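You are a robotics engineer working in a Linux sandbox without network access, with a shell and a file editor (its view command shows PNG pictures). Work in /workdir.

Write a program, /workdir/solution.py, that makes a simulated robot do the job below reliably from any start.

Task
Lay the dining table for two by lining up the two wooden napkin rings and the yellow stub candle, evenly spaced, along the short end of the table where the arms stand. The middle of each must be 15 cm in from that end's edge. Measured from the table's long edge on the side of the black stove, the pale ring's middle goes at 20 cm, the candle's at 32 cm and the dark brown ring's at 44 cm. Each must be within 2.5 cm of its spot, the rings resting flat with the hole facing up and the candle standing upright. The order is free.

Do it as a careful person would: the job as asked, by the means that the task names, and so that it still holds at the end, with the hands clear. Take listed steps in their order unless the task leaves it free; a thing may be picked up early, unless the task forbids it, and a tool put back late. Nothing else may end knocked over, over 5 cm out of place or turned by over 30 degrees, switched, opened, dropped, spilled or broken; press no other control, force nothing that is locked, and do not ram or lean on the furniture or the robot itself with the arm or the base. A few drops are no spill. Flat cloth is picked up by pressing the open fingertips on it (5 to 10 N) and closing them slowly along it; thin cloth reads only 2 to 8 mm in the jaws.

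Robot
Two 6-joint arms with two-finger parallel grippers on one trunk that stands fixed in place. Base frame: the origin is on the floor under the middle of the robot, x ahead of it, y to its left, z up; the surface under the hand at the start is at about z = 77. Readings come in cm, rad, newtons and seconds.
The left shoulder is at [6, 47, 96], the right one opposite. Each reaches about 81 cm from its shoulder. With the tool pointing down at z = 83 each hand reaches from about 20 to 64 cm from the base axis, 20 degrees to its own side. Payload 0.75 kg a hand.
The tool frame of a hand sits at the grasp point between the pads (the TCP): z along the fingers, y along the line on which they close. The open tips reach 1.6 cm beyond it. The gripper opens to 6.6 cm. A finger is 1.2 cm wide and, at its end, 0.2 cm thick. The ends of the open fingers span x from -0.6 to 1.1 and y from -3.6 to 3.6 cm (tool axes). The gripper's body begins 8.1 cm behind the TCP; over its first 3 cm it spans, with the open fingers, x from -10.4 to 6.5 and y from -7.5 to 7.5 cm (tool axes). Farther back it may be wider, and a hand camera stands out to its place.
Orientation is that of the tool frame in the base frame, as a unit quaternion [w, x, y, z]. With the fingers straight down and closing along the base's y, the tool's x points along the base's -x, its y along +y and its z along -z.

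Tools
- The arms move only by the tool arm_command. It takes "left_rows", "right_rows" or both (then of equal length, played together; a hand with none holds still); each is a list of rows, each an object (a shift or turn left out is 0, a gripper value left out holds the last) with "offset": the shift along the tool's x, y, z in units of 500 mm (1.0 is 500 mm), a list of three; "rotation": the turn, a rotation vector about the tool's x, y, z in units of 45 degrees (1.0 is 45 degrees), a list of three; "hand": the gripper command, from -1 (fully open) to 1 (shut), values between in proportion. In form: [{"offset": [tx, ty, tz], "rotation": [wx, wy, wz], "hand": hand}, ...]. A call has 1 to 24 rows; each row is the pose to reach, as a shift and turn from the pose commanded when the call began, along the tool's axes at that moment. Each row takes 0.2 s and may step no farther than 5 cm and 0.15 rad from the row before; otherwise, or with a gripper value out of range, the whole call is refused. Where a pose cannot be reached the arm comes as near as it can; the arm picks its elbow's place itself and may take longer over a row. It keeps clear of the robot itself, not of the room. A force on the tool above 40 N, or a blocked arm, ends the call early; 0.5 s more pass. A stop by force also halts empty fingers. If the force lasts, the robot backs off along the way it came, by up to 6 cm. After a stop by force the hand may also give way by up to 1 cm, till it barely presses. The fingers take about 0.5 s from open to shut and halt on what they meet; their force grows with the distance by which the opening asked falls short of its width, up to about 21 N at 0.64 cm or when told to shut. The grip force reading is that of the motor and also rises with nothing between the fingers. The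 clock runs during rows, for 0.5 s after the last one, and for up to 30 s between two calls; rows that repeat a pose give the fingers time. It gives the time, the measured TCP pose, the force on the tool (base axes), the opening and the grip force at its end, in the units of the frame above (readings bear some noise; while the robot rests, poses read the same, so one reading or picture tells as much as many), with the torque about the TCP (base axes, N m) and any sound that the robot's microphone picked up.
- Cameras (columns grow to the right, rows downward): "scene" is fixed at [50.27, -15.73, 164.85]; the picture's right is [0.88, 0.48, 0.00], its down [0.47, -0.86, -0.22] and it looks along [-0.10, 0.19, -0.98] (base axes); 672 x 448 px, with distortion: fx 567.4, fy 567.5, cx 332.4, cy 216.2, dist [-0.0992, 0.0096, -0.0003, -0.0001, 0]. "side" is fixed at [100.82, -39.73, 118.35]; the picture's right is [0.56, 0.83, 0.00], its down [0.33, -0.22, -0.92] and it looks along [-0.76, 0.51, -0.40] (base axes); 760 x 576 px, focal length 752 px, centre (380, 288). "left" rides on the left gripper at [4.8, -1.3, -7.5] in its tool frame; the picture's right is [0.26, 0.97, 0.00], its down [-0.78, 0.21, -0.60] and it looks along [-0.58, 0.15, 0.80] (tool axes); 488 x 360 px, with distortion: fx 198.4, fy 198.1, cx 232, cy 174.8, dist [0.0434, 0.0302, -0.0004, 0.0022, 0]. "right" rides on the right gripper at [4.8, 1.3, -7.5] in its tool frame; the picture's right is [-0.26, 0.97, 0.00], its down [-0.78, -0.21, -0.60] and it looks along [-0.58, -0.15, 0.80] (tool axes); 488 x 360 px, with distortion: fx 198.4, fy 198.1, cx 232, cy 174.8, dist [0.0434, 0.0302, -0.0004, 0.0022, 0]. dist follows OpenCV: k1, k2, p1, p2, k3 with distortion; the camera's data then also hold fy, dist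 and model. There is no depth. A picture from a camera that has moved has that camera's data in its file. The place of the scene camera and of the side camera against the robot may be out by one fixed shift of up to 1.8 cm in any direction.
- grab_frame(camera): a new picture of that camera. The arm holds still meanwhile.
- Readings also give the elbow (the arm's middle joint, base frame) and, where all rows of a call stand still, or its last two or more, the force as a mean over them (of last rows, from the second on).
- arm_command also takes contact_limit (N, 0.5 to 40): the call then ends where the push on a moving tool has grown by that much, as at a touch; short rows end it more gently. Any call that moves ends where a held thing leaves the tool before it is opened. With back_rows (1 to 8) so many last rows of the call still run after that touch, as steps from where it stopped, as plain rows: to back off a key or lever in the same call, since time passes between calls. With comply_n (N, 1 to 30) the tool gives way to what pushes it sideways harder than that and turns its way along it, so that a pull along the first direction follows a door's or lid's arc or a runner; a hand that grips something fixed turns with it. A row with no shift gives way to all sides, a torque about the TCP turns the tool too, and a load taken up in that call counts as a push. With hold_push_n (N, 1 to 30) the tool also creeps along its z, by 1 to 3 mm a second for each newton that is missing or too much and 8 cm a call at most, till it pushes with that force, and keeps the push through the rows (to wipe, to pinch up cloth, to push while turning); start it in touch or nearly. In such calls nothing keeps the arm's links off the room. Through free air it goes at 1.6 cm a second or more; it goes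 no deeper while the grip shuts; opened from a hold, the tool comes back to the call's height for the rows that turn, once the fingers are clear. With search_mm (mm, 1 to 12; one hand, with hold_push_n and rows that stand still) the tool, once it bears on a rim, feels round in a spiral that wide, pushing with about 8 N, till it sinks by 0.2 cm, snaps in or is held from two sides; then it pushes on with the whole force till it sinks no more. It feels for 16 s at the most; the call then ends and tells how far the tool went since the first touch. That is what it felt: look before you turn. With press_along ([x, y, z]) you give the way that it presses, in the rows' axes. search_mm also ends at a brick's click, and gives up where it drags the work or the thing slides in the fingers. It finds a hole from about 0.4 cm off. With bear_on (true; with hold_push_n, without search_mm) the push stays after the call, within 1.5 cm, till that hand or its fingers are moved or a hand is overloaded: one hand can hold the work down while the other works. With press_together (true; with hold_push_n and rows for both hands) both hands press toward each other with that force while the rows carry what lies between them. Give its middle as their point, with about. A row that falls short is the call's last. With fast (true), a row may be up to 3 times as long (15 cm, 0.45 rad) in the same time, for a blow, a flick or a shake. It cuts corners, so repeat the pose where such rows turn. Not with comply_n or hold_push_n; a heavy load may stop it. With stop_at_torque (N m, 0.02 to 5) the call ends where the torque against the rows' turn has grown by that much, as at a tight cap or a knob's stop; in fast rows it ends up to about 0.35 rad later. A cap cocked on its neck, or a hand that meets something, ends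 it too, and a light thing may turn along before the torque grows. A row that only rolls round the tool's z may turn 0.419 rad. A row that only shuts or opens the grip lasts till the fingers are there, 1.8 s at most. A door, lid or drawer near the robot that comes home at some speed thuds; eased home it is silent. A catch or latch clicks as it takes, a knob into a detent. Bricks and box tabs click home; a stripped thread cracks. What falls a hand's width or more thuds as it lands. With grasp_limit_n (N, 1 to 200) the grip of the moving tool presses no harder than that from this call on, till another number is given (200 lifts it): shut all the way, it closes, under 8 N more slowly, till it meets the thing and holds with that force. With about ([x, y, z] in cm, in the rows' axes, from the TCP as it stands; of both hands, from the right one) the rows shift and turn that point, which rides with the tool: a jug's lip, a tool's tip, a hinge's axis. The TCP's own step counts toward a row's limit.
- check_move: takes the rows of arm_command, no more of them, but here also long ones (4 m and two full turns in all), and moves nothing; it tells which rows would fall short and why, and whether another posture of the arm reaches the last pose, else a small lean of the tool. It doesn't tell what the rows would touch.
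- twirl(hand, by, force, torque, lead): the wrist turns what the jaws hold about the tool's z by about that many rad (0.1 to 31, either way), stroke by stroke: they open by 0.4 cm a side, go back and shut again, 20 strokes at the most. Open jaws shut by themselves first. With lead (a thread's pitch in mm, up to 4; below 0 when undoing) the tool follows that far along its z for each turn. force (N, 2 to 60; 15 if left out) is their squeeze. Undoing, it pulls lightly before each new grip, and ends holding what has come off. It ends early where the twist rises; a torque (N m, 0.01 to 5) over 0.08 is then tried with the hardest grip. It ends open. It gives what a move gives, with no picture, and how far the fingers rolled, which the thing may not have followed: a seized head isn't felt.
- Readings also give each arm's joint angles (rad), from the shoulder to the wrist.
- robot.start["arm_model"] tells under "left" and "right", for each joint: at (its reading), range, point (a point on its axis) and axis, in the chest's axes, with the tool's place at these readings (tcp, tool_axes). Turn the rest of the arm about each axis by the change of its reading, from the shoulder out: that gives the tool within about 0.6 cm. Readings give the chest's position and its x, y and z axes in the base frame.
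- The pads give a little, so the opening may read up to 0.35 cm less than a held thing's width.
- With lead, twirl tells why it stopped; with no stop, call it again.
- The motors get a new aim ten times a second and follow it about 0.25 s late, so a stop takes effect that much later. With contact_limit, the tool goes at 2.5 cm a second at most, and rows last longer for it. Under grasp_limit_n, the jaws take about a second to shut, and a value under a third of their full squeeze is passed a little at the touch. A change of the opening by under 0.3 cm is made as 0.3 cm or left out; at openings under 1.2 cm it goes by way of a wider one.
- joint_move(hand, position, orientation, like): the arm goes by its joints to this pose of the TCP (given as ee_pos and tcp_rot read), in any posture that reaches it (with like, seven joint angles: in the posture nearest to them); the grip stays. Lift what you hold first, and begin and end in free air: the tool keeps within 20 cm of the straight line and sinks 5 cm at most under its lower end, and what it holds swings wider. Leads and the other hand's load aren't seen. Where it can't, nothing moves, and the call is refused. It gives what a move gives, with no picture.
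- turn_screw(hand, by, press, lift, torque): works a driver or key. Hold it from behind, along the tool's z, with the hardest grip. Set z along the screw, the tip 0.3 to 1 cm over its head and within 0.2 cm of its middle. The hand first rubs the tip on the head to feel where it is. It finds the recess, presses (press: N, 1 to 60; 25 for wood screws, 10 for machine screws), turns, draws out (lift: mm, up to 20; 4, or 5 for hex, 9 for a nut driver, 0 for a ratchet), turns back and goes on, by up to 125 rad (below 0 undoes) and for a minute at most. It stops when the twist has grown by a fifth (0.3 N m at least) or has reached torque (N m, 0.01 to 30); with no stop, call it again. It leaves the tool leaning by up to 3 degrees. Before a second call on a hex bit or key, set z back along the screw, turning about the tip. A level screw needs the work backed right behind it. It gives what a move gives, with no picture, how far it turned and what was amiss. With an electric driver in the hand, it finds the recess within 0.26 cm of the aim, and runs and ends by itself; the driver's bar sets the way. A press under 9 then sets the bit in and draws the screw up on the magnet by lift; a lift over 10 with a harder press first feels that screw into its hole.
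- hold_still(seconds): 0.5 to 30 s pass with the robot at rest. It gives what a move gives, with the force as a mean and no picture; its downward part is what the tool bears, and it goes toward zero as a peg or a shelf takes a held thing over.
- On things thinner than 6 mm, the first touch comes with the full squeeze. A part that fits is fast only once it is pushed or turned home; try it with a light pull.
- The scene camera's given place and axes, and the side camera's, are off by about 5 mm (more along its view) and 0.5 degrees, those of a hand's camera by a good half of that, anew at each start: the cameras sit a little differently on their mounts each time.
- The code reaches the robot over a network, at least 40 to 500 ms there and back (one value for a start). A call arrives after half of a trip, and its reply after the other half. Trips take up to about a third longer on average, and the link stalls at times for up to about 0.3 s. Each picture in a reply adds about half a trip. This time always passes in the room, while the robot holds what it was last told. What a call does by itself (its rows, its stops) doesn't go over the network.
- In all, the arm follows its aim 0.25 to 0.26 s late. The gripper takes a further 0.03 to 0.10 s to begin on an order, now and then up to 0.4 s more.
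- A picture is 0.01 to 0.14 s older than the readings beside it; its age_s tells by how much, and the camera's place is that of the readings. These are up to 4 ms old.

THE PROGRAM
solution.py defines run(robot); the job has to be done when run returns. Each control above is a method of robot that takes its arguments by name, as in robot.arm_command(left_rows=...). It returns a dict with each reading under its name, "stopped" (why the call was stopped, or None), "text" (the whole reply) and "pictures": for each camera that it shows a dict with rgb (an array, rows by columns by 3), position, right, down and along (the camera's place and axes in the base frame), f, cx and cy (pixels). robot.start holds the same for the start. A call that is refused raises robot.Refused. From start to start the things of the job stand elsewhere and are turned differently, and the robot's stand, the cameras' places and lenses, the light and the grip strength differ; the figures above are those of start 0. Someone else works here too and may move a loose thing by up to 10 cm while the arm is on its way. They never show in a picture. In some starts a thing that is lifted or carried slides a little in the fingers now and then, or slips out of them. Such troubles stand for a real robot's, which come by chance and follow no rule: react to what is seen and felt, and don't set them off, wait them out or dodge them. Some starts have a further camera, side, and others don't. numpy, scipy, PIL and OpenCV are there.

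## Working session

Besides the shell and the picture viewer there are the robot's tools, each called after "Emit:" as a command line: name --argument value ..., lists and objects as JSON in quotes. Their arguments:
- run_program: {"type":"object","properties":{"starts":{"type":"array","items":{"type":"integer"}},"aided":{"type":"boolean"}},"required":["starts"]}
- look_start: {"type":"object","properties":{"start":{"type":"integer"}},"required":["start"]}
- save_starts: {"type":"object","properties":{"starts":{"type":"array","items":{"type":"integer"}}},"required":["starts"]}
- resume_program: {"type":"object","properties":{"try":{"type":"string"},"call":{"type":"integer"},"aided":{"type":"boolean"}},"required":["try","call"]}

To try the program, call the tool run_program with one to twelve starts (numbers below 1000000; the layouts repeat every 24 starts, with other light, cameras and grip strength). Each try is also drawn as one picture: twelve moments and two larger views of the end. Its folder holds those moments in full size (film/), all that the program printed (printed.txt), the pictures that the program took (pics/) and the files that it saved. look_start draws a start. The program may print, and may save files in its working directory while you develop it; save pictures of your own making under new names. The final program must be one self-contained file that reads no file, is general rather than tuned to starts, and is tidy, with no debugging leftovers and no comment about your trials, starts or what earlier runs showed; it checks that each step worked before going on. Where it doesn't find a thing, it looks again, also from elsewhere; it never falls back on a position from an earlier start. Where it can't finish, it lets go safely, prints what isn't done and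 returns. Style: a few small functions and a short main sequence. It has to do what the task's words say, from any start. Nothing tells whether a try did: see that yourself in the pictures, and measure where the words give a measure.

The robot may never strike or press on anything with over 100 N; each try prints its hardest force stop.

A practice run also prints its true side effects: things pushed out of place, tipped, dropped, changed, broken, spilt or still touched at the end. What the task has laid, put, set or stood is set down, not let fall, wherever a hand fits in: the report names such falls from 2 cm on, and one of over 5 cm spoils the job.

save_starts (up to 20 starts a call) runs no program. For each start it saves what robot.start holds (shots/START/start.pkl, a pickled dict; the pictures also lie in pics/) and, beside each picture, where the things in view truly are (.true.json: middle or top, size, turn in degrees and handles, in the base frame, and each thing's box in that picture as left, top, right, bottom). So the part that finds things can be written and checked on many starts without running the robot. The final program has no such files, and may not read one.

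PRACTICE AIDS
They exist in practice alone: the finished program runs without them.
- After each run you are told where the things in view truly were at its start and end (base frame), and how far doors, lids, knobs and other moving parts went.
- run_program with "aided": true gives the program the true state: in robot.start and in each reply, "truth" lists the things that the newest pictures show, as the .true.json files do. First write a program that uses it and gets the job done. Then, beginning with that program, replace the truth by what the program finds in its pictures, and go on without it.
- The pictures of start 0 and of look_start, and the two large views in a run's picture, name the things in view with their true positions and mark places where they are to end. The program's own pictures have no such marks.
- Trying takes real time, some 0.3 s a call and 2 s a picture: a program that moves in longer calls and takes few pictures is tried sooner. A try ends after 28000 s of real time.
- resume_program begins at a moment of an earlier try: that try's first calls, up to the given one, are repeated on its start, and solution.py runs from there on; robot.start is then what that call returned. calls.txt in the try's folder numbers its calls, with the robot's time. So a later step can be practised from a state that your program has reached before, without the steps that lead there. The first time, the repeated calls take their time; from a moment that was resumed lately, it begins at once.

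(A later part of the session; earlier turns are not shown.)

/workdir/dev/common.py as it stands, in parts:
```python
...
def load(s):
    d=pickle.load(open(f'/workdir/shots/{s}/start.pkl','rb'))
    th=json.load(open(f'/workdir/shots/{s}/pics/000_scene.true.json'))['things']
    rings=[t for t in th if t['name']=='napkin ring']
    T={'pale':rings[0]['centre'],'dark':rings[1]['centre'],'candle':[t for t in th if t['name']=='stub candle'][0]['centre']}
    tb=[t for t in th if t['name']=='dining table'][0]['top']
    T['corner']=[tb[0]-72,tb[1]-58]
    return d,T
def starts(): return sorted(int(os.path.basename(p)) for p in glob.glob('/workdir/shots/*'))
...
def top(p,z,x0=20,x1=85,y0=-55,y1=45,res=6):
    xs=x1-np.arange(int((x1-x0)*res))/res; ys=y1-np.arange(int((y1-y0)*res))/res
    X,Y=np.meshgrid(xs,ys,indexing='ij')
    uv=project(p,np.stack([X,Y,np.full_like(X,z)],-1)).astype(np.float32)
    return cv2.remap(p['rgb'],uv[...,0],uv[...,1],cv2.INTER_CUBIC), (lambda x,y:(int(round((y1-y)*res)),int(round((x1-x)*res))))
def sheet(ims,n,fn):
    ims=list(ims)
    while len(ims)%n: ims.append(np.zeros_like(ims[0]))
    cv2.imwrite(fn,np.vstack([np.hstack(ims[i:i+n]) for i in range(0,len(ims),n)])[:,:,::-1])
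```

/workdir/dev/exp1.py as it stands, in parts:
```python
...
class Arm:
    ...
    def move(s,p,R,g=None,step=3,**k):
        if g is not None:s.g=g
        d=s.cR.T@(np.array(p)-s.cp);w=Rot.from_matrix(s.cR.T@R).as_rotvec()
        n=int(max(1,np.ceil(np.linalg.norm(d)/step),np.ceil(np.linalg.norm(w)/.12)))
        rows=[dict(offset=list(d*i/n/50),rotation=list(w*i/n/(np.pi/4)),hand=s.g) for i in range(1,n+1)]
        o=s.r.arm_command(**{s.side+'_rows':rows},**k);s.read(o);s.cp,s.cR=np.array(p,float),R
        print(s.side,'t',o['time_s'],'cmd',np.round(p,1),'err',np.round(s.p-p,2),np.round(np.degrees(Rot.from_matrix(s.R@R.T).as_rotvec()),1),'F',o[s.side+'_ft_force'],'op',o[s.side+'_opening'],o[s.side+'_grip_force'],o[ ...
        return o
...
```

```bash
cd /workdir; ls runs/003_start0 runs/003_start0/pics; head -30 runs/003_start0/printed.txt | cut -c1-300; head -5 runs/003_start0/calls.txt | cut -c1-300
```

```text
runs/003_start0:
calls.txt
film
film.png
log.pkl
pics
printed.txt
solution.py

runs/003_start0/pics:
000_left.json
000_left.png
000_right.json
000_right.png
000_scene.json
000_scene.png
000_side.json
000_side.png
003_scene.json
003_scene.png
006_right.json
006_right.png
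009_right.json
009_right.png
011_right.json
011_right.png
012_side.json
012_side.png
014_right.json
014_right.png
015_side.json
015_side.png
017_right.json
017_right.png
020_right.json
020_right.png
021_side.json
021_side.png
023_right.json
023_right.png
025_side.json
025_side.png
031_right.json
031_right.png
034_right.json
034_right.png
036_right.json
036_right.png
037_side.json
037_side.png
039_right.json
039_right.png
040_side.json
040_side.png
042_right.json
042_right.png
045_right.json
045_right.png
046_side.json
046_side.png
048_right.json
048_right.png
050_side.json
050_side.png
left t 2.3 cmd [ 16  20 104] err [ 0.16 -0.09 -0.28] [ 0.5 -0.1  0.7] F [5.9, -12.7, 4.0] op 6.6 0.1 None []
time_s: 2.3
left_ee_pos: [16.16, 19.91, 103.72]
left_tcp_rot: [-0.001, 0.429, 0.903, 0.004]
left_ft_force: [5.9, -12.7, 4.0]
left_ft_torque: [0.0, 0.08, 0.06]
left_opening: 6.6
left_grip_force: 0.1
left_joint angles: [1.215, -0.222, 0.0, 1.89, -0.005, 1.482, 0.328]
left_elbow: [5.7, 47.82, 126.6]
right_ee_pos: [35.39, -22.39, 105.37]
right_tcp_rot: [-0.004, -0.001, 1.0, -0.005]
right_ft_force: [-1.0, -1.3, -1.5]
right_ft_torque: [0.3, -0.12, 0.03]
right_opening: 6.6
right_grip_force: 0.0
right_joint angles: [0.698, 0.087, 0.0, 1.484, -0.002, 1.581, 0.696]
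right_elbow: [12.59, -41.51, 125.4]
left joints allow a turn about the tool's z of: [3.316, -2.618]
chest position: [0.01, 0.02, 96.0]
chest axes: [[1.0, 0.0, 0.0], [0.0, 1.0, 0.0], [0.0, 0.0, 1.0]]
right t 4.5 cmd [ 16 -20 104] err [ 0.33  0.05 -0.31] [-0.7  0.1 -0.5] F [4.7, 11.2, 5.0] op 6.6 0.1 None []
taken
right t 7.4 cmd [ 46.3 -10.6  97.4] err [-0.33 -0.06  0.21] [-0.2  0.2  0.1] F [-11.9, -9.9, -0.6] op 6.6 0.1 None []
right t 8.6 cmd [46.9 -9.7 89.8] err [0.18 0.02 0.98] [ 0.4 -0.4 -0.2] F [2.0, 0.2, 5.0] op 6.6 0.1 None []
right t 9.7 cmd [48.8 -8.  85.5] err [-0.16 -0.18  0.36] [-0.1  0.2 -0.2] F [-11.2, -10.1, 3.1] op 6.6 0.0 None []
right t 10.8 cmd [50.  -6.8 82.4] err [-0.16 -0.13  0.28] [-0.1  0.2 -0.2] F [-12.3, -10.6, 3.4] op 6.6 0.1 None []
right t 12.4 cmd [51.3 -5.6 79.4] err [-0.16 -0.09  0.08] [-0.2  0.2 -0. ] F [-11.7, -10.5, 4.7] op 6.6 0.0 None []
right t 14.2 cmd [51.3 -5.6 79.4] err [-0.02  0.07  0.14] [0.1 0.2 0. ] F [-13.0, -9.9, 3.4] op 4.68 21.6 None []
right t 16.2 cmd [51.3 -5.6 83.4] err [-0.46 -0.44 -2.31] [-1.6  1.5  0.2] F [1.4, 1.6, -9.4] op 4.37 20.7 None []
1 2.3 s arm_command
2 4.5 s arm_command
3 4.5 s grab_frame
4 7.4 s arm_command
5 8.6 s arm_command
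```

```bash
cd /workdir/dev; cat > t2.py <<'E'
from common import *
import sys
log=pickle.load(open(sys.argv[1]+'/log.pkl','rb'))
cam=sys.argv[2]
ims=[]
for i,(n,k,o) in enumerate(log):
    if n=='grab_frame' and k['camera']==cam:
        im=o['pictures'][cam]['rgb'].copy(); cv2.putText(im,str(i),(5,25),0,0.9,(0,255,255),2); ims.append(im)
        last=o
print([k for k in last], last['text'][:200])
sel=[int(a) for a in sys.argv[4:]]
if sel: ims=[ims[i] for i in sel]
sheet(ims,int(sys.argv[3]),f'{cam}.png')
E
python3 t2.py ../runs/003_start0 right 4 0 1 2 3 4 5 6 9;  python3 t2.py ../runs/003_start0 side 2 1 5
```

```text
['stopped', 'text', 'taken', 'truth', 'pictures'] taken
['stopped', 'text', 'taken', 'truth', 'pictures'] taken
```

View /workdir/dev/right.png

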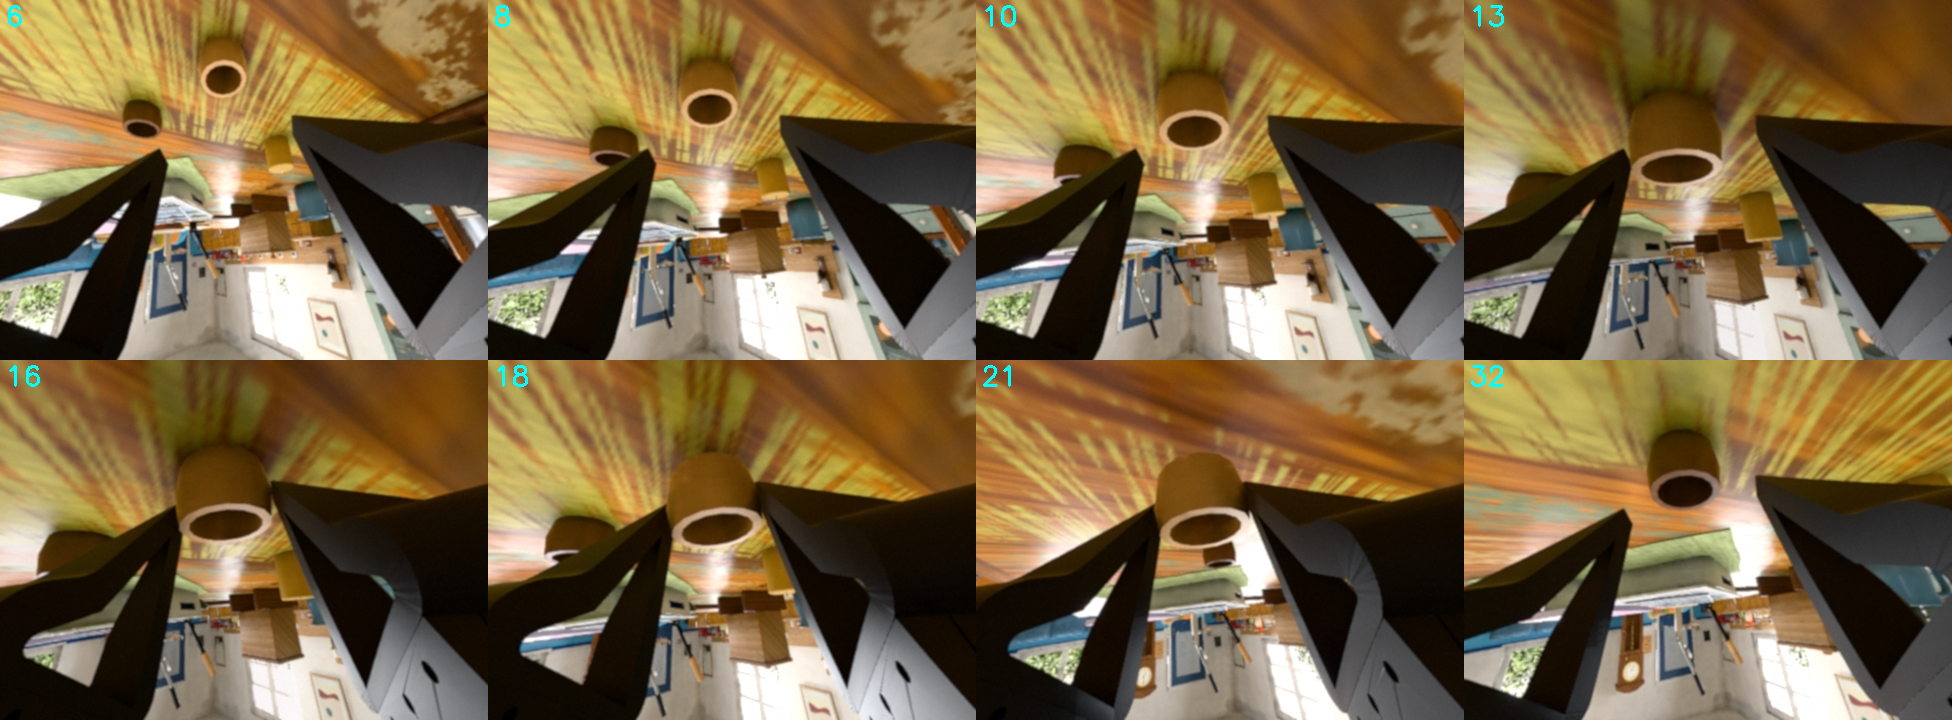

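View /workdir/dev/side.png

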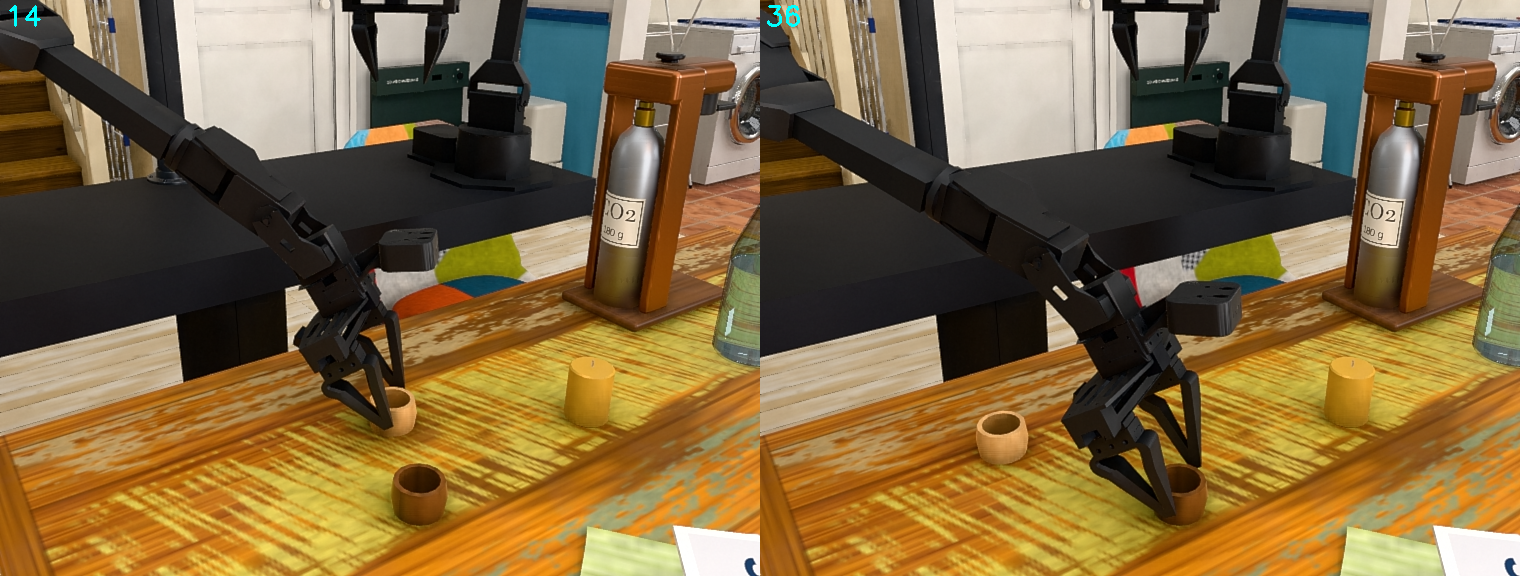

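```bash
cd /workdir/dev; cat > t3.py <<'E'
from common import *
ims=[]
for s in starts()[:24]:
    d,T=load(s)
    for k,z in (('pale',79.8),('dark',79.8),('candle',82.5)):
        x,y=T[k][:2]
        im,f=top(d['pictures']['scene'],z,x-5,x+5.01,y-5,y+5.01,12)
        ims.append(im[:120,:120])
sheet(ims,12,'m1.png')
E
python3 t3.py
```

```text
(no output)
```

View /workdir/dev/m1.png

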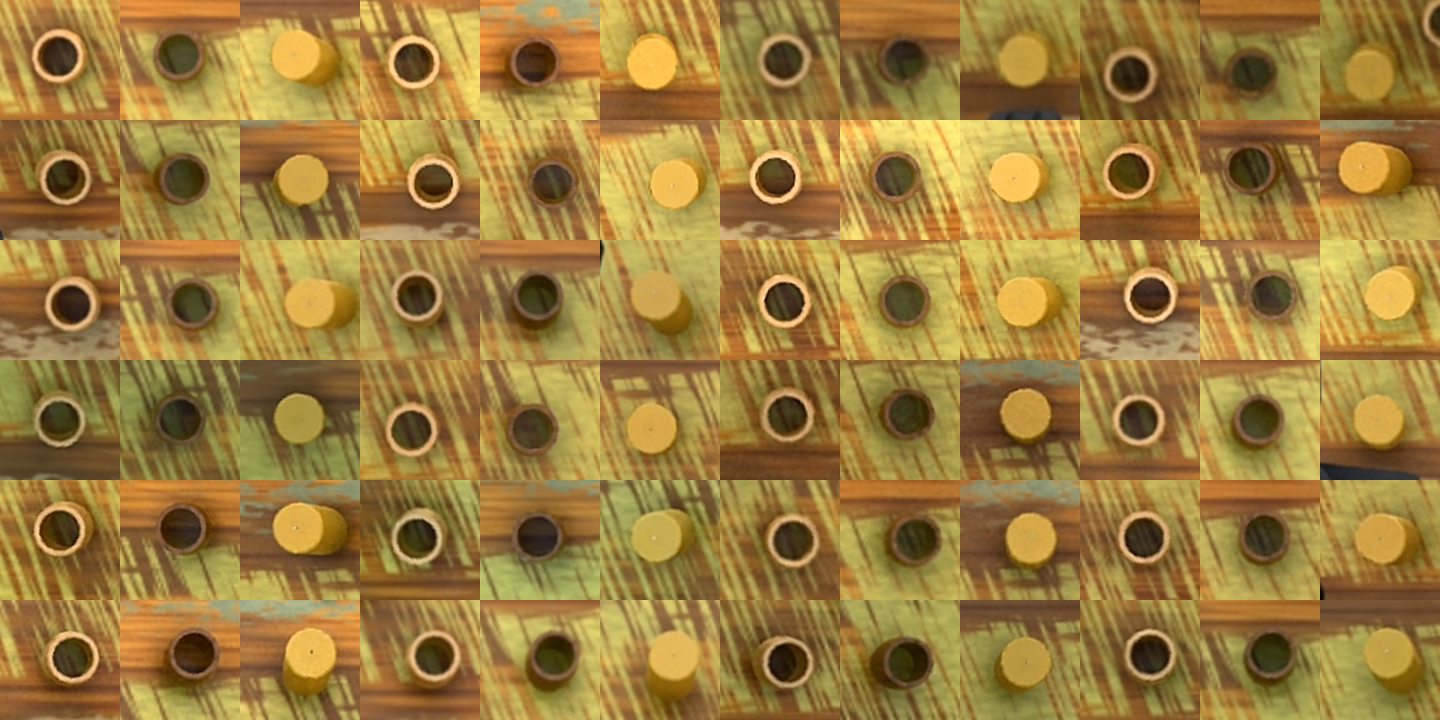

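Emit:
save_starts --starts '[40,41,42,43,44,45,46,47,48,49,50,51,52,53,54,55,56,57,58,59]'

```text
shots/40: start.pkl, pics/000_scene.true.json, pics/000_right.true.json, pics/000_left.true.json, pics/000_side.true.json
shots/41: start.pkl, pics/000_scene.true.json, pics/000_right.true.json, pics/000_left.true.json, pics/000_side.true.json
shots/42: start.pkl, pics/000_scene.true.json, pics/000_right.true.json, pics/000_left.true.json, pics/000_side.true.json
shots/43: start.pkl, pics/000_scene.true.json, pics/000_right.true.json, pics/000_left.true.json, pics/000_side.true.json
shots/44: start.pkl, pics/000_scene.true.json, pics/000_right.true.json, pics/000_left.true.json, pics/000_side.true.json
shots/45: start.pkl, pics/000_scene.true.json, pics/000_right.true.json, pics/000_left.true.json, pics/000_side.true.json
shots/46: start.pkl, pics/000_scene.true.json, pics/000_right.true.json, pics/000_left.true.json, pics/000_side.true.json
shots/47: start.pkl, pics/000_scene.true.json, pics/000_right.true.json, pics/000_left.true.json, pics/000_side.true.json
shots/48: start.pkl, pics/000_scene.true.json, pics/000_right.true.json, pics/000_left.true.json, pics/000_side.true.json
shots/49: start.pkl, pics/000_scene.true.json, pics/000_right.true.json, pics/000_left.true.json, pics/000_side.true.json
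shots/50: start.pkl, pics/000_scene.true.json, pics/000_right.true.json, pics/000_left.true.json, pics/000_side.true.json
shots/51: start.pkl, pics/000_scene.true.json, pics/000_right.true.json, pics/000_left.true.json, pics/000_side.true.json
shots/52: start.pkl, pics/000_scene.true.json, pics/000_right.true.json, pics/000_left.true.json, pics/000_side.true.json
shots/53: start.pkl, pics/000_scene.true.json, pics/000_right.true.json, pics/000_left.true.json, pics/000_side.true.json
shots/54: start.pkl, pics/000_scene.true.json, pics/000_right.true.json, pics/000_left.true.json, pics/000_side.true.json
shots/55: start.pkl, pics/000_scene.true.json, pics/000_right.true.json, pics/000_left.true.json, pics/000_side.true.json
shots/56: start.pkl, pics/000_scene.true.json, pics/000_right.true.json, pics/000_left.true.json, pics/000_side.true.json
shots/57: start.pkl, pics/000_scene.true.json, pics/000_right.true.json, pics/000_left.true.json, pics/000_side.true.json
shots/58: start.pkl, pics/000_scene.true.json, pics/000_right.true.json, pics/000_left.true.json, pics/000_side.true.json
shots/59: start.pkl, pics/000_scene.true.json, pics/000_right.true.json, pics/000_left.true.json, pics/000_side.true.json
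```

Emit:
save_starts --starts '[60,61,62,63,64,65,66,67,68,69,70,71,72,73,74,75,76,77,78,79]'

```text
shots/60: start.pkl, pics/000_scene.true.json, pics/000_right.true.json, pics/000_left.true.json, pics/000_side.true.json
shots/61: start.pkl, pics/000_scene.true.json, pics/000_right.true.json, pics/000_left.true.json, pics/000_side.true.json
shots/62: start.pkl, pics/000_scene.true.json, pics/000_right.true.json, pics/000_left.true.json, pics/000_side.true.json
shots/63: start.pkl, pics/000_scene.true.json, pics/000_right.true.json, pics/000_left.true.json, pics/000_side.true.json
start 64: the simulator could not run this start; take another
shots/65: start.pkl, pics/000_scene.true.json, pics/000_right.true.json, pics/000_left.true.json, pics/000_side.true.json
shots/66: start.pkl, pics/000_scene.true.json, pics/000_right.true.json, pics/000_left.true.json, pics/000_side.true.json
shots/67: start.pkl, pics/000_scene.true.json, pics/000_right.true.json, pics/000_left.true.json, pics/000_side.true.json
shots/68: start.pkl, pics/000_scene.true.json, pics/000_right.true.json, pics/000_left.true.json, pics/000_side.true.json
shots/69: start.pkl, pics/000_scene.true.json, pics/000_right.true.json, pics/000_left.true.json, pics/000_side.true.json
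shots/70: start.pkl, pics/000_scene.true.json, pics/000_right.true.json, pics/000_left.true.json, pics/000_side.true.json
shots/71: start.pkl, pics/000_scene.true.json, pics/000_right.true.json, pics/000_left.true.json, pics/000_side.true.json
shots/72: start.pkl, pics/000_scene.true.json, pics/000_right.true.json, pics/000_left.true.json, pics/000_side.true.json
shots/73: start.pkl, pics/000_scene.true.json, pics/000_right.true.json, pics/000_left.true.json, pics/000_side.true.json
shots/74: start.pkl, pics/000_scene.true.json, pics/000_right.true.json, pics/000_left.true.json, pics/000_side.true.json
shots/75: start.pkl, pics/000_scene.true.json, pics/000_right.true.json, pics/000_left.true.json, pics/000_side.true.json
shots/76: start.pkl, pics/000_scene.true.json, pics/000_right.true.json, pics/000_left.true.json, pics/000_side.true.json
shots/77: start.pkl, pics/000_scene.true.json, pics/000_right.true.json, pics/000_left.true.json, pics/000_side.true.json
shots/78: start.pkl, pics/000_scene.true.json, pics/000_right.true.json, pics/000_left.true.json, pics/000_side.true.json
shots/79: start.pkl, pics/000_scene.true.json, pics/000_right.true.json, pics/000_left.true.json, pics/000_side.true.json
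```

Emit:
save_starts --starts '[80,81,82,83,84,85,86,87,88,89,90,91,92,93,94,95,96,97,98,99]'

```text
shots/80: start.pkl, pics/000_scene.true.json, pics/000_right.true.json, pics/000_left.true.json, pics/000_side.true.json
shots/81: start.pkl, pics/000_scene.true.json, pics/000_right.true.json, pics/000_left.true.json, pics/000_side.true.json
shots/82: start.pkl, pics/000_scene.true.json, pics/000_right.true.json, pics/000_left.true.json, pics/000_side.true.json
shots/83: start.pkl, pics/000_scene.true.json, pics/000_right.true.json, pics/000_left.true.json, pics/000_side.true.json
shots/84: start.pkl, pics/000_scene.true.json, pics/000_right.true.json, pics/000_left.true.json, pics/000_side.true.json
shots/85: start.pkl, pics/000_scene.true.json, pics/000_right.true.json, pics/000_left.true.json, pics/000_side.true.json
shots/86: start.pkl, pics/000_scene.true.json, pics/000_right.true.json, pics/000_left.true.json, pics/000_side.true.json
shots/87: start.pkl, pics/000_scene.true.json, pics/000_right.true.json, pics/000_left.true.json, pics/000_side.true.json
shots/88: start.pkl, pics/000_scene.true.json, pics/000_right.true.json, pics/000_left.true.json, pics/000_side.true.json
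shots/89: start.pkl, pics/000_scene.true.json, pics/000_right.true.json, pics/000_left.true.json, pics/000_side.true.json
shots/90: start.pkl, pics/000_scene.true.json, pics/000_right.true.json, pics/000_left.true.json, pics/000_side.true.json
shots/91: start.pkl, pics/000_scene.true.json, pics/000_right.true.json, pics/000_left.true.json, pics/000_side.true.json
shots/92: start.pkl, pics/000_scene.true.json, pics/000_right.true.json, pics/000_left.true.json, pics/000_side.true.json
shots/93: start.pkl, pics/000_scene.true.json, pics/000_right.true.json, pics/000_left.true.json, pics/000_side.true.json
shots/94: start.pkl, pics/000_scene.true.json, pics/000_right.true.json, pics/000_left.true.json, pics/000_side.true.json
shots/95: start.pkl, pics/000_scene.true.json, pics/000_right.true.json, pics/000_left.true.json, pics/000_side.true.json
shots/96: start.pkl, pics/000_scene.true.json, pics/000_right.true.json, pics/000_left.true.json, pics/000_side.true.json
shots/97: start.pkl, pics/000_scene.true.json, pics/000_right.true.json, pics/000_left.true.json, pics/000_side.true.json
shots/98: start.pkl, pics/000_scene.true.json, pics/000_right.true.json, pics/000_left.true.json, pics/000_side.true.json
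shots/99: start.pkl, pics/000_scene.true.json, pics/000_right.true.json, pics/000_left.true.json, pics/000_side.true.json
```

```bash
cd /workdir/dev; cat > vis.py <<'E'
import cv2
import numpy as np
from scipy.spatial.transform import Rotation

TABLE_Z = 77.0
RES = 5.0
HEIGHT = {"pale ring": 2.8, "candle": 5.5, "dark ring": 2.8}
AREA = (15.0, -65.0, 90.0, 60.0)

def camera_axes(pic):
    return np.stack([pic["right"], pic["down"], pic["along"]], axis=1)

def project(pic, points):
    local = (points - pic["position"]) @ camera_axes(pic)
    depth = np.maximum(local[..., 2], 1e-3)
    x, y = np.clip(local[..., 0] / depth, -1.6, 1.6), np.clip(local[..., 1] / depth, -1.6, 1.6)
    k1, k2, p1, p2, k3 = pic.get("dist", np.zeros(5))
    r2 = x * x + y * y
    radial = 1 + r2 * (k1 + r2 * (k2 + r2 * k3))
    u = x * radial + 2 * p1 * x * y + p2 * (r2 + 2 * x * x)
    v = y * radial + 2 * p2 * x * y + p1 * (r2 + 2 * y * y)
    return pic["f"] * u + pic["cx"], pic.get("fy", pic["f"]) * v + pic["cy"]

def grid(area, res=RES):
    x0, y0, x1, y1 = area
    return np.stack(np.meshgrid(np.arange(x0, x1, 1 / res), np.arange(y0, y1, 1 / res), indexing="ij"), -1)

def top_view(pic, xy, z):
    u, v = project(pic, np.dstack([xy, np.full(xy.shape[:2], z)]))
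    rows, cols = pic["rgb"].shape[:2]
    seen = (u > 1) & (u < cols - 2) & (v > 1) & (v < rows - 2)
    rgb = cv2.remap(pic["rgb"].astype(np.float32), u.astype(np.float32), v.astype(np.float32), cv2.INTER_LINEAR, borderMode=cv2.BORDER_REPLICATE)
    return np.log(rgb + 8), seen

def spokes(image, radius, count=16):
    size = image.shape[1::-1]
    angles = np.arange(count) * 2 * np.pi / count
    shifts = radius * RES * np.stack([np.cos(angles), np.sin(angles)], 1)
    return np.stack([cv2.warpAffine(image, np.array([[1, 0, du], [0, 1, dv]]), size, borderMode=cv2.BORDER_REPLICATE) for du, dv in shifts])

def low(values, rank):
    return np.partition(values, rank, axis=0)[rank]

def feats(pic, xy, name):
    view, seen = top_view(pic, xy, TABLE_Z + HEIGHT[name])
    view = cv2.GaussianBlur(view, (0, 0), 0.6)
    red = np.ascontiguousarray(view[..., 0])
    warm = (view[..., 0] - view[..., 2] > 0.4) & seen
    table = np.median(view[warm], axis=0)
    F = {}
    if name == 'candle':
        inner = np.concatenate([spokes(view, 0.8, 8), spokes(view, 1.5)])
        mean = inner.mean(0)
        spread = np.linalg.norm(inner.std(0)*[1,1,.5], axis=-1)
        edge = np.linalg.norm((spokes(view, 2.4) - mean)*[1,1,.5], axis=-1)
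        F = dict(spread=spread, e3=low(edge, 3), e8=low(edge,8), br=mean[..., 0] - table[0], a=mean[...,0]-mean[...,1]-table[0]+table[1], b=mean[...,1]-mean[...,2]-table[1]+table[2])
    else:
        hole, rim, out = spokes(red, 1.1), spokes(red, 1.85), spokes(red, 3.0)
        rc = spokes(view, 1.85).mean(0)
        F = dict(rh=low(rim - hole, 2), oh=low(out - hole, 2), orim=low(out-rim,4), rim=rc[...,0] - table[0], hole=hole.mean(0) - table[0], sat=rc[...,0]-rc[...,2], osat=low(spokes(view[...,0]-view[...,2],3.0),2))
    return F, seen
E
cat > t4.py <<'E'
from common import load, starts
from vis import *
import pickle
out={k:[] for k in HEIGHT}
for s in starts():
    d,T=load(s); pic=d['pictures']['scene']
    xy=grid((25,-50,85,40))
    for name in HEIGHT:
        F,seen=feats(pic,xy,name)
        if name=='candle': sc=F['e3']/(F['spread']+.02)*(F['br']>-.2)*(F['b']>-.3)
        elif name=='pale ring': sc=np.minimum(F['rh'],F['rim']+.7)*(F['sat']>.25)
        else: sc=np.minimum(F['oh'],2*F['orim']+.1)*(F['sat']>.15)*(F['osat']>.3)*(F['rh']>-.05)
        sc=sc*seen
        t=np.array(T[name.split()[0]][:2]); dist=np.linalg.norm(xy-t,axis=-1)
        i=np.unravel_index(np.argmax(sc*(dist<3)),sc.shape); j=np.unravel_index(np.argmax(sc*(dist>4.5)),sc.shape)
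        out[name].append((s,sc[i],sc[j],xy[i]-t,xy[j]-T['corner'],{k:v[i] for k,v in F.items()},{k:v[j] for k,v in F.items()}))
pickle.dump(out,open('f.pkl','wb'))
np.set_printoptions(precision=2,suppress=True)
for name,o in out.items():
    a=np.array([r[1] for r in o]);b=np.array([r[2] for r in o])
    print(name,'true',np.percentile(a,[0,5,50,100]),'false',np.percentile(b,[0,50,95,100]),'ratio',np.sort(a/b)[:4])
    for k in o[0][5]: print('   ',k,np.percentile([r[5][k] for r in o],[0,5,50,95,100]),np.percentile([r[6][k] for r in o],[0,5,50,95,100]))
    print('   err',np.abs([r[3] for r in o]).max(0), [(r[0],r[4].round()) for r in sorted(o,key=lambda r:r[1]/r[2])[:4]])
E
time python3 t4.py
```

```text
pale ring true [0.57 0.67 0.79 0.85] false [0.24 0.33 0.38 0.5 ] ratio [1.6  1.81 1.88 1.96]
    rh [0.57 0.67 0.86 1.   1.12] [0.28 0.31 0.4  0.56 1.2 ]
    oh [0.11 0.27 0.52 0.66 0.72] [0.19 0.36 0.6  0.75 1.37]
    orim [-0.55 -0.51 -0.39 -0.27 -0.24] [-0.31  0.02  0.19  0.31  0.36]
    rim [-0.04  0.05  0.11  0.14  0.16] [-0.46 -0.43 -0.37 -0.32 -0.2 ]
    hole [-1.12 -1.   -0.87 -0.73 -0.68] [-1.88 -1.14 -0.94 -0.8  -0.74]
    sat [0.48 0.57 0.65 0.76 0.89] [0.51 0.65 0.79 0.98 1.1 ]
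    osat [0.48 0.57 0.8  1.   1.34] [0.13 0.63 0.73 0.9  1.13]
   err [2.1 1.7] [(46, array([15.,  7.])), (33, array([ 2., 11.])), (45, array([33., 29.])), (69, array([33., 29.]))]
candle true [ 0.    4.03 10.18 28.53] false [1.46 1.84 2.74 3.05] ratio [0.   0.48 0.52 1.23]
    spread [0.01 0.01 0.02 0.02 0.55] [0.05 0.06 0.14 0.21 0.3 ]
    e3 [0.11 0.18 0.37 0.82 0.95] [0.13 0.15 0.3  0.47 0.77]
    e8 [0.19 0.34 0.56 1.01 1.16] [0.18 0.23 0.41 0.86 2.13]
    br [-0.76  0.18  0.25  0.29  0.33] [-0.19 -0.18  0.01  0.14  0.16]
    a [-0.25 -0.12 -0.1  -0.06 -0.05] [-0.24 -0.24 -0.11  0.15  0.61]
    b [-0.55  0.04  0.1   0.14  0.15] [-0.3  -0.25  0.01  0.39  0.86]
   err [18.8 62.3] [(99, array([10., 47.])), (40, array([4., 4.])), (58, array([10., 59.])), (55, array([ 4., 27.]))]
dark ring true [0.41 0.45 0.61 0.75] false [0.11 0.24 0.38 1.1 ] ratio [0.5  0.62 0.91 0.92]
    rh [0.02 0.08 0.25 0.39 0.59] [-0.05 -0.04  0.05  0.19  1.  ]
    oh [0.42 0.45 0.62 0.73 0.79] [0.11 0.15 0.24 0.61 1.74]
    orim [0.16 0.2  0.26 0.31 0.33] [0.   0.05 0.11 0.19 0.5 ]
    rim [-0.68 -0.62 -0.47 -0.37 -0.32] [-1.41 -1.02 -0.73 -0.15  0.02]
    hole [-1.17 -1.04 -0.9  -0.78 -0.73] [-2.21 -1.84 -0.94 -0.3  -0.09]
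    sat [0.7  0.75 1.   1.35 1.42] [0.37 0.64 1.13 1.48 1.62]
    osat [0.52 0.64 0.72 0.87 0.99] [0.3  0.32 0.68 1.02 1.12]
   err [2. 2.] [(70, array([6., 4.])), (89, array([5., 2.])), (98, array([ 4., 78.])), (52, array([18., 54.]))]
real	0m24.169s
user	0m27.018s
sys	0m2.654s
```

```bash
cd /workdir/dev; cat > t5.py <<'E'
from common import *
import sys
ims=[]
for s in map(int,sys.argv[1:]):
    d,T=load(s)
    im,f=top(d['pictures']['scene'],77,res=5)
    for k in ['pale','dark','candle']: cv2.circle(im,f(*T[k][:2]),2,(255,0,0),-1)
    cv2.putText(im,str(s),(5,25),0,0.9,(0,255,255),2)
    ims.append(im)
sheet(ims,3,'m1.png')
E
python3 t5.py 99 40 58 70 52 46
```

```text
(no output)
```

View /workdir/dev/m1.png

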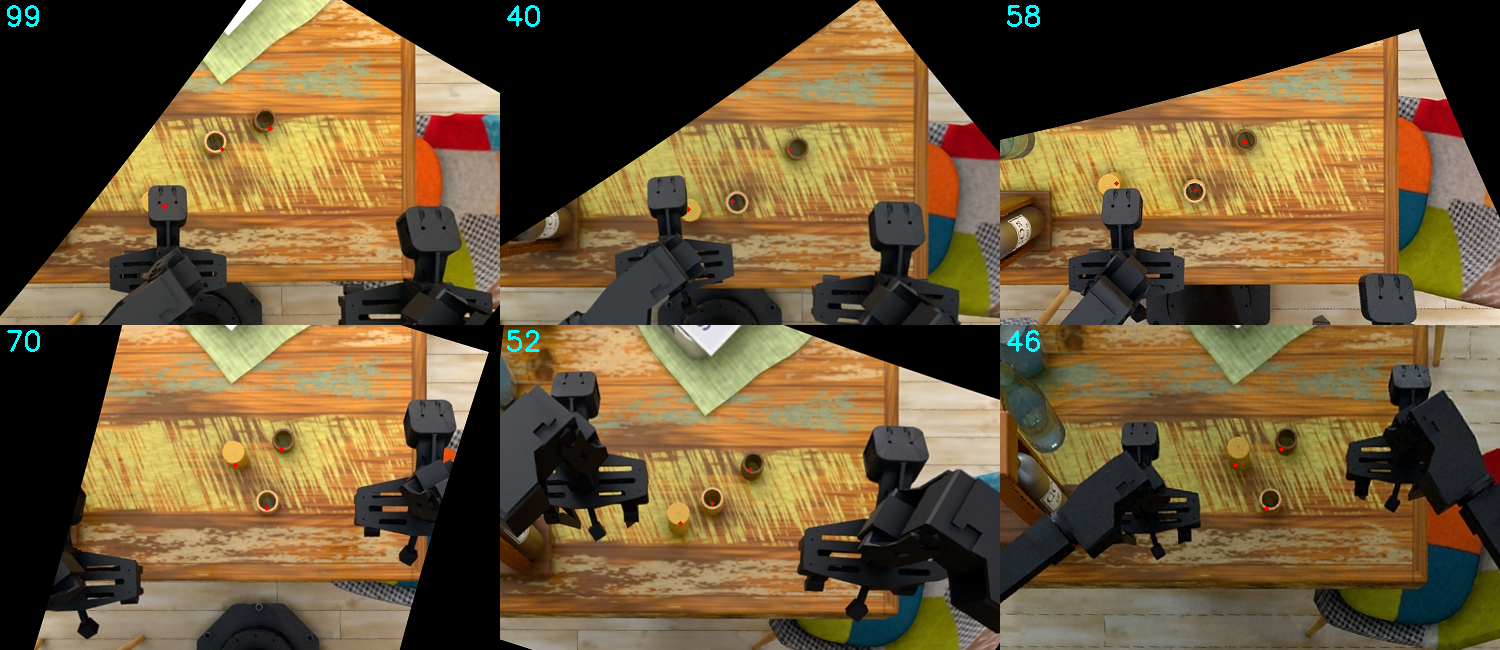

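```bash
cd /workdir/dev; cat >> vis.py <<'E'

def find_corner(pic, debug=False):
    xy = grid(AREA)
    view, seen = top_view(pic, xy, TABLE_Z)
    view = cv2.GaussianBlur(view, (0, 0), 0.6)
    redness, warmth = view[..., 0] - view[..., 1], view[..., 1] - view[..., 2]
    wood = seen & (redness > 0.15) & (redness < 0.9) & (warmth > 0.35)
    beyond = seen & ~wood
    floor = beyond & (warmth < 0.35)
    res=[]
    for axis, outside in ((0, floor), (1, beyond)):
        rim = np.ones_like(wood)
        for k in range(1, 9):
            rim &= np.roll(wood, -k, axis) & np.roll(outside, k + 1, axis)
        pts = xy[rim]
        best = (0,)
        for slope in np.linspace(-0.1, 0.1, 41):
            off = pts[:, axis] - slope * pts[:, 1 - axis]
            srt = np.sort(off)
            n = np.searchsorted(srt, srt + 0.7) - np.arange(len(srt))
            if len(n) and n.max() > best[0]: best = (n.max(), slope, srt[n.argmax()] + .35)
        res.append((best, len(pts)))
    return res
E
cat > t6.py <<'E'
from common import load, starts, project as pj
from vis import *
np.set_printoptions(precision=2,suppress=True,linewidth=200)
C=[];vis=[];E=[]
for s in starts():
    d,T=load(s); pic=d['pictures']['scene']; C.append([*pic['position'],pic['f']])
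    cx,cy=T['corner']
    xs=np.arange(cx,90,1.); u,v=project(pic,np.stack([xs,xs*0+cy-2.5,xs*0+77],1)); n=((u>0)&(u<672)&(v>0)&(v<448)).sum()
    ys=np.arange(cy,60,1.); u,v=project(pic,np.stack([ys*0+cx-2.5,ys,ys*0+77],1)); m=((u>0)&(u<672)&(v>0)&(v<448)).sum()
    vis.append((n,m,s))
C=np.array(C);print(np.percentile(C,[0,5,50,95,100],axis=0))
print('right edge visible',[(int(a),s) for a,b,s in sorted(vis)[:16]]); print('near',[(int(b),s) for a,b,s in sorted(vis,key=lambda r:r[1])[:6]])
E
python3 t6.py
```

```text
[[  4.98 -29.53 159.55 433.1 ]
 [ 27.13 -15.83 162.19 463.06]
 [ 52.43   1.47 164.98 553.2 ]
 [ 65.29  20.78 196.59 567.4 ]
 [ 74.18  34.18 202.91 567.4 ]]
right edge visible [(0, 28), (0, 34), (0, 75), (0, 87), (0, 62), (1, 0), (3, 9), (4, 85), (4, 17), (7, 8), (9, 37), (10, 71), (10, 54), (13, 61), (14, 21), (16, 59)]
near [(65, 63), (66, 32), (66, 74), (69, 89), (70, 21), (70, 35)]
```

```bash
cd /workdir/dev; cat >> vis.py <<'E'

from scipy.optimize import least_squares

def moved(pic, change):
    """The picture with its camera shifted by change[:3] and turned by the rotation vector change[3:]."""
    turn = Rotation.from_rotvec(change[3:])
    return dict(pic, position=pic["position"] + change[:3], **{k: turn.apply(pic[k]) for k in ("right", "down", "along")})

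def grain(pic, xy):
    view, seen = top_view(pic, xy, TABLE_Z)
    height = pic["position"][2] - TABLE_Z
    steep = np.linalg.norm(xy - pic["position"][:2], axis=-1) < 2.4 * height
    usable = seen & steep & (view[..., 0] - view[..., 2] > 0.15)
    green = view[..., 1]
    return cv2.GaussianBlur(green, (0, 0), 1.0) - cv2.GaussianBlur(green, (0, 0), 6.0), usable

def match_patches(pic, scene, reach):
    x, y = pic["position"][:2]
    span = min(2.4 * (pic["position"][2] - TABLE_Z), 45) + reach
    xy = grid((x - span, y - span, x + span, y + span))
    (mine, mine_ok), (ref, ref_ok) = grain(pic, xy), grain(scene, xy)
    half, far = int(2.4 * RES), int(reach * RES)
    step = max(int(span / 3), 6)
    pairs = []
    for i in range(half + far, xy.shape[0] - half - far, step):
        for j in range(half + far, xy.shape[1] - half - far, step):
            patch = np.s_[i - half:i + half + 1, j - half:j + half + 1]
            if not (mine_ok[patch].all() and ref_ok[i, j]):
                continue
            window = ref[i - half - far:i + half + far + 1, j - half - far:j + half + far + 1]
            _, best, _, (dj, di) = cv2.minMaxLoc(cv2.matchTemplate(window, mine[patch], cv2.TM_CCOEFF_NORMED))
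            if best > 0.6 and 0 < di < 2 * far and 0 < dj < 2 * far:
                pairs.append((xy[i, j], xy[i + di - far, j + dj - far]))
    return np.array(pairs).reshape(-1, 2, 2)

def on_table(pic, rays):
    rays = rays @ camera_axes(pic).T
    return pic["position"][:2] + rays[:, :2] * (TABLE_Z - pic["position"][2]) / rays[:, 2:]

def register(pic, scene, info=None):
    for reach in (6.0, 3.0, 1.2, 0.8):
        pairs = match_patches(pic, scene, reach)
        if len(pairs) < 12:
            return None
        _, good = cv2.findHomography(pairs[:, 0], pairs[:, 1], cv2.RANSAC, 0.15 + reach / 15)
        found, true = pairs[good.ravel() > 0].transpose(1, 0, 2)
        rays = (np.c_[found, np.full(len(found), TABLE_Z)] - pic["position"]) @ camera_axes(pic)
        fit = least_squares(lambda c: np.r_[(on_table(moved(pic, c), rays) - true).ravel(), c[:3] * .1, c[3:] * 2], np.zeros(6), loss="soft_l1", f_scale=0.2)
        pic = moved(pic, fit.x)
        if info is not None: info.append((len(pairs), len(true), round(float(np.sqrt(np.mean(fit.fun[:-6]**2))),2)))
    return pic if len(true) >= 20 else None
E
cat > t7.py <<'E'
from common import load, starts
from vis import *
import pickle,time
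np.set_printoptions(precision=2,suppress=True,linewidth=200)
def diff(a,b): return b['position']-a['position'], np.degrees(Rotation.from_matrix(camera_axes(b)@camera_axes(a).T).as_rotvec())
log=pickle.load(open('../runs/003_start0/log.pkl','rb'))
scene=log[3][2]['pictures']['scene']
for i,(n,k,o) in enumerate(log):
    if n=='grab_frame' and k['camera']=='right':
        p=o['pictures']['right'];info=[];t=time.time();q=register(p,scene,info)
        print(i,p['position'][2],info,diff(p,q) if q else None,round(time.time()-t,2))
for s in starts()[:14]:
    d,T=load(s)
    for h in ('left','right'):
        p=d['pictures'][h];info=[];q=register(p,d['pictures']['scene'],info)
        print(s,h,info,diff(p,q) if q else None)
E
python3 t7.py | sed 's/array//g'
```

```text
6 94.6 [(58, 40, 0.17), (76, 61, 0.07), (81, 71, 0.05), (81, 68, 0.04)] (([-0.17,  0.52,  0.34]), ([-0.62, -3.24,  3.1 ])) 0.24
8 89.8 [(54, 34, 0.17), (63, 53, 0.07), (69, 62, 0.06), (71, 59, 0.05)] (([-0.18,  0.54,  0.23]), ([-0.51, -3.36,  3.18])) 0.15
10 86.67 [(35, 13, 0.44), (19, 11, 0.51), (14, 8, 0.1), (22, 17, 0.05)] None 0.1
13 83.46 [] None 0.01
16 83.52 [] None 0.01
18 85.39 [(15, 6, 1.6), (19, 15, 0.1), (14, 10, 0.08), (19, 15, 0.06)] None 0.08
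21 86.39 [(23, 17, 0.09), (30, 30, 0.07), (27, 27, 0.0), (40, 37, 0.03)] (([-0.12,  0.36,  0.33]), ([-0.94, -2.67,  3.46])) 0.09
28 94.48 [(62, 34, 0.17), (58, 41, 0.08), (61, 39, 0.08), (57, 38, 0.04)] (([0.09, 0.63, 0.38]), ([-1.33, -3.21,  2.83])) 0.19
30 89.64 [(44, 20, 0.16), (56, 38, 0.11), (52, 37, 0.08), (53, 37, 0.07)] (([0.39, 0.61, 0.48]), ([-1.54, -2.19,  3.01])) 0.14
32 86.6 [(27, 9, 0.11), (17, 13, 0.05), (16, 16, 0.05), (16, 16, 0.03)] None 0.08
35 83.64 [] None 0.01
38 83.62 [] None 0.01
40 84.78 [(13, 5, 0.76)] None 0.03
43 86.01 [(20, 8, 0.83)] None 0.05
0 left [(102, 79, 0.09), (103, 86, 0.04), (110, 102, 0.03), (105, 100, 0.03)] (([0.16, 0.11, 0.62]), ([-0.03,  0.18,  0.04]))
0 right [(66, 57, 0.11), (78, 70, 0.05), (87, 82, 0.05), (87, 79, 0.04)] (([-0.12,  0.36,  0.4 ]), ([-0.06, -2.57,  2.94]))
1 left [(91, 73, 0.11), (95, 88, 0.04), (102, 96, 0.05), (101, 95, 0.04)] (([-0.99,  0.51,  0.44]), ([ 2.21, -2.88, -0.89]))
1 right [(111, 93, 0.07), (120, 105, 0.04), (132, 128, 0.03), (131, 128, 0.03)] (([-0.26,  0.1 ,  0.59]), ([1.2 , 2.65, 0.31]))
3 left [(122, 102, 0.12), (114, 108, 0.03), (130, 122, 0.04), (128, 119, 0.04)] (([-0.47, -1.32,  0.08]), ([ 1.36, -2.5 ,  1.17]))
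3 right [(99, 80, 0.13), (96, 88, 0.08), (104, 95, 0.05), (103, 95, 0.03)] (([-0.43,  0.02,  0.33]), ([-1.89, -1.31,  1.49]))
4 left [(128, 104, 0.1), (122, 107, 0.04), (133, 122, 0.04), (132, 119, 0.04)] (([-1.65,  0.66,  0.02]), ([-1.41,  0.69,  1.1 ]))
4 right [(130, 101, 0.1), (123, 109, 0.06), (129, 122, 0.04), (130, 120, 0.03)] (([-1.78,  1.09,  0.66]), ([ 0.41, -1.8 , -2.47]))
5 left [(87, 70, 0.11), (87, 73, 0.06), (87, 77, 0.05), (86, 77, 0.05)] (([-0.29,  0.16,  0.19]), ([ 0.1 , -0.34, -1.71]))
5 right [(113, 93, 0.1), (121, 111, 0.05), (133, 124, 0.03), (133, 122, 0.02)] (([-0.16, -1.24,  0.72]), ([2.79, 3.1 , 1.19]))
6 left [(87, 65, 0.1), (81, 72, 0.06), (76, 73, 0.04), (76, 73, 0.04)] (([-0.03, -1.75, -1.15]), ([ 2.66, -0.8 ,  4.15]))
6 right [(100, 79, 0.09), (94, 89, 0.04), (105, 102, 0.04), (105, 100, 0.04)] (([ 0.62, -1.23, -0.64]), ([-2.16, -0.3 ,  2.95]))
7 left [(107, 74, 0.1), (106, 88, 0.06), (111, 100, 0.06), (106, 97, 0.06)] (([-0.21,  0.57,  0.64]), ([-0.22,  1.01,  1.31]))
7 right [(46, 31, 0.14), (41, 33, 0.05), (42, 35, 0.03), (40, 36, 0.03)] (([ 0.73, -0.31,  0.08]), ([-1.89,  0.53,  2.43]))
8 left [(110, 90, 0.09), (112, 103, 0.06), (120, 110, 0.04), (119, 110, 0.04)] (([0.51, 1.68, 0.44]), ([-0.7 ,  1.55,  1.83]))
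8 right [(86, 75, 0.11), (102, 91, 0.06), (110, 101, 0.04), (114, 101, 0.04)] (([0.44, 0.06, 1.62]), ([2.54, 2.26, 1.12]))
9 left [(116, 92, 0.1), (110, 101, 0.05), (132, 116, 0.05), (130, 116, 0.05)] (([ 0.65, -0.07, -0.1 ]), ([3.49, 1.33, 1.44]))
9 right [(68, 49, 0.11), (70, 54, 0.06), (70, 63, 0.03), (66, 62, 0.03)] (([-0.08, -1.07,  1.01]), ([-0.97,  1.96, -1.68]))
10 left [(105, 79, 0.1), (108, 83, 0.06), (112, 105, 0.05), (108, 99, 0.04)] (([-0.17,  0.61,  0.7 ]), ([-2.61,  2.4 , -0.35]))
10 right [(77, 37, 0.1), (88, 70, 0.05), (98, 87, 0.05), (96, 85, 0.04)] (([ 0.52,  1.79, -0.85]), ([-3.8 , -5.7 , -0.52]))
11 left [(135, 113, 0.09), (140, 121, 0.06), (147, 135, 0.05), (145, 135, 0.05)] (([ 0.36, -0.15,  0.35]), ([ 1.98, -0.76,  1.02]))
11 right [(96, 77, 0.1), (102, 94, 0.05), (107, 102, 0.05), (107, 102, 0.04)] (([-0.34,  0.08, -0.04]), ([-1.98, -2.05,  0.21]))
12 left [(106, 81, 0.09), (97, 85, 0.06), (108, 99, 0.05), (108, 97, 0.05)] (([ 0.19, -0.61, -0.12]), ([-0.26, -0.35, -2.27]))
12 right [(102, 83, 0.09), (110, 92, 0.06), (117, 105, 0.04), (116, 104, 0.04)] (([ 0.07, -0.96,  0.73]), ([ 0.32,  1.43, -1.25]))
13 left [(95, 70, 0.1), (93, 83, 0.07), (102, 94, 0.06), (103, 89, 0.05)] (([-0.26,  0.85,  0.74]), ([-3.17,  1.7 , -2.76]))
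13 right [(109, 92, 0.09), (110, 102, 0.03), (122, 120, 0.03), (123, 120, 0.03)] (([-0.33, -0.05,  1.24]), ([-0.5 ,  0.69,  0.32]))
14 left [(120, 88, 0.1), (126, 114, 0.06), (135, 122, 0.04), (134, 123, 0.03)] (([-1.48,  0.67,  0.05]), ([ 1.74, -3.7 , -2.7 ]))
14 right [(92, 68, 0.11), (108, 98, 0.04), (110, 106, 0.03), (109, 106, 0.03)] (([-1.88,  0.75,  0.57]), ([-1.29, -3.04,  1.18]))
```

```bash
cd /workdir/dev; cat > t8.py <<'E'
from common import load, starts, sheet
from vis import *
import sys
ims=[];R=[]
for s in starts():
    d,T=load(s); pic=d['pictures']['scene']; cx,cy=T['corner']
    xy=grid((cx-3,cy+20,cx+55,cy+100))
    view,seen=top_view(pic,xy,77)
    warm=(view[...,0]-view[...,2]>.4)&seen
    med=np.median(view[warm],axis=0)
    b=cv2.GaussianBlur(view,(0,0),3)-med
    dark=(b[...,0]<-.5)&seen
    m=cv2.morphologyEx(dark.astype(np.uint8),cv2.MORPH_OPEN,np.ones((7,7)))>0
    if s in map(int,sys.argv[1:]):
        im=np.clip(np.exp(view)-8,0,255).astype(np.uint8)*seen[...,None]
        e=cv2.morphologyEx(m.astype(np.uint8),cv2.MORPH_GRADIENT,np.ones((3,3)))>0
        im[e]=(0,255,255); im=im[::-1,::-1].copy(); cv2.putText(im,str(s),(5,25),0,0.9,(0,255,255),2); ims.append(im)
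sheet(ims,4,'m1.png')
E
python3 t8.py 0 3 5 7 8 13 17 21 22 26 46 50 56 65 74 80
```

```text
(no output)
```

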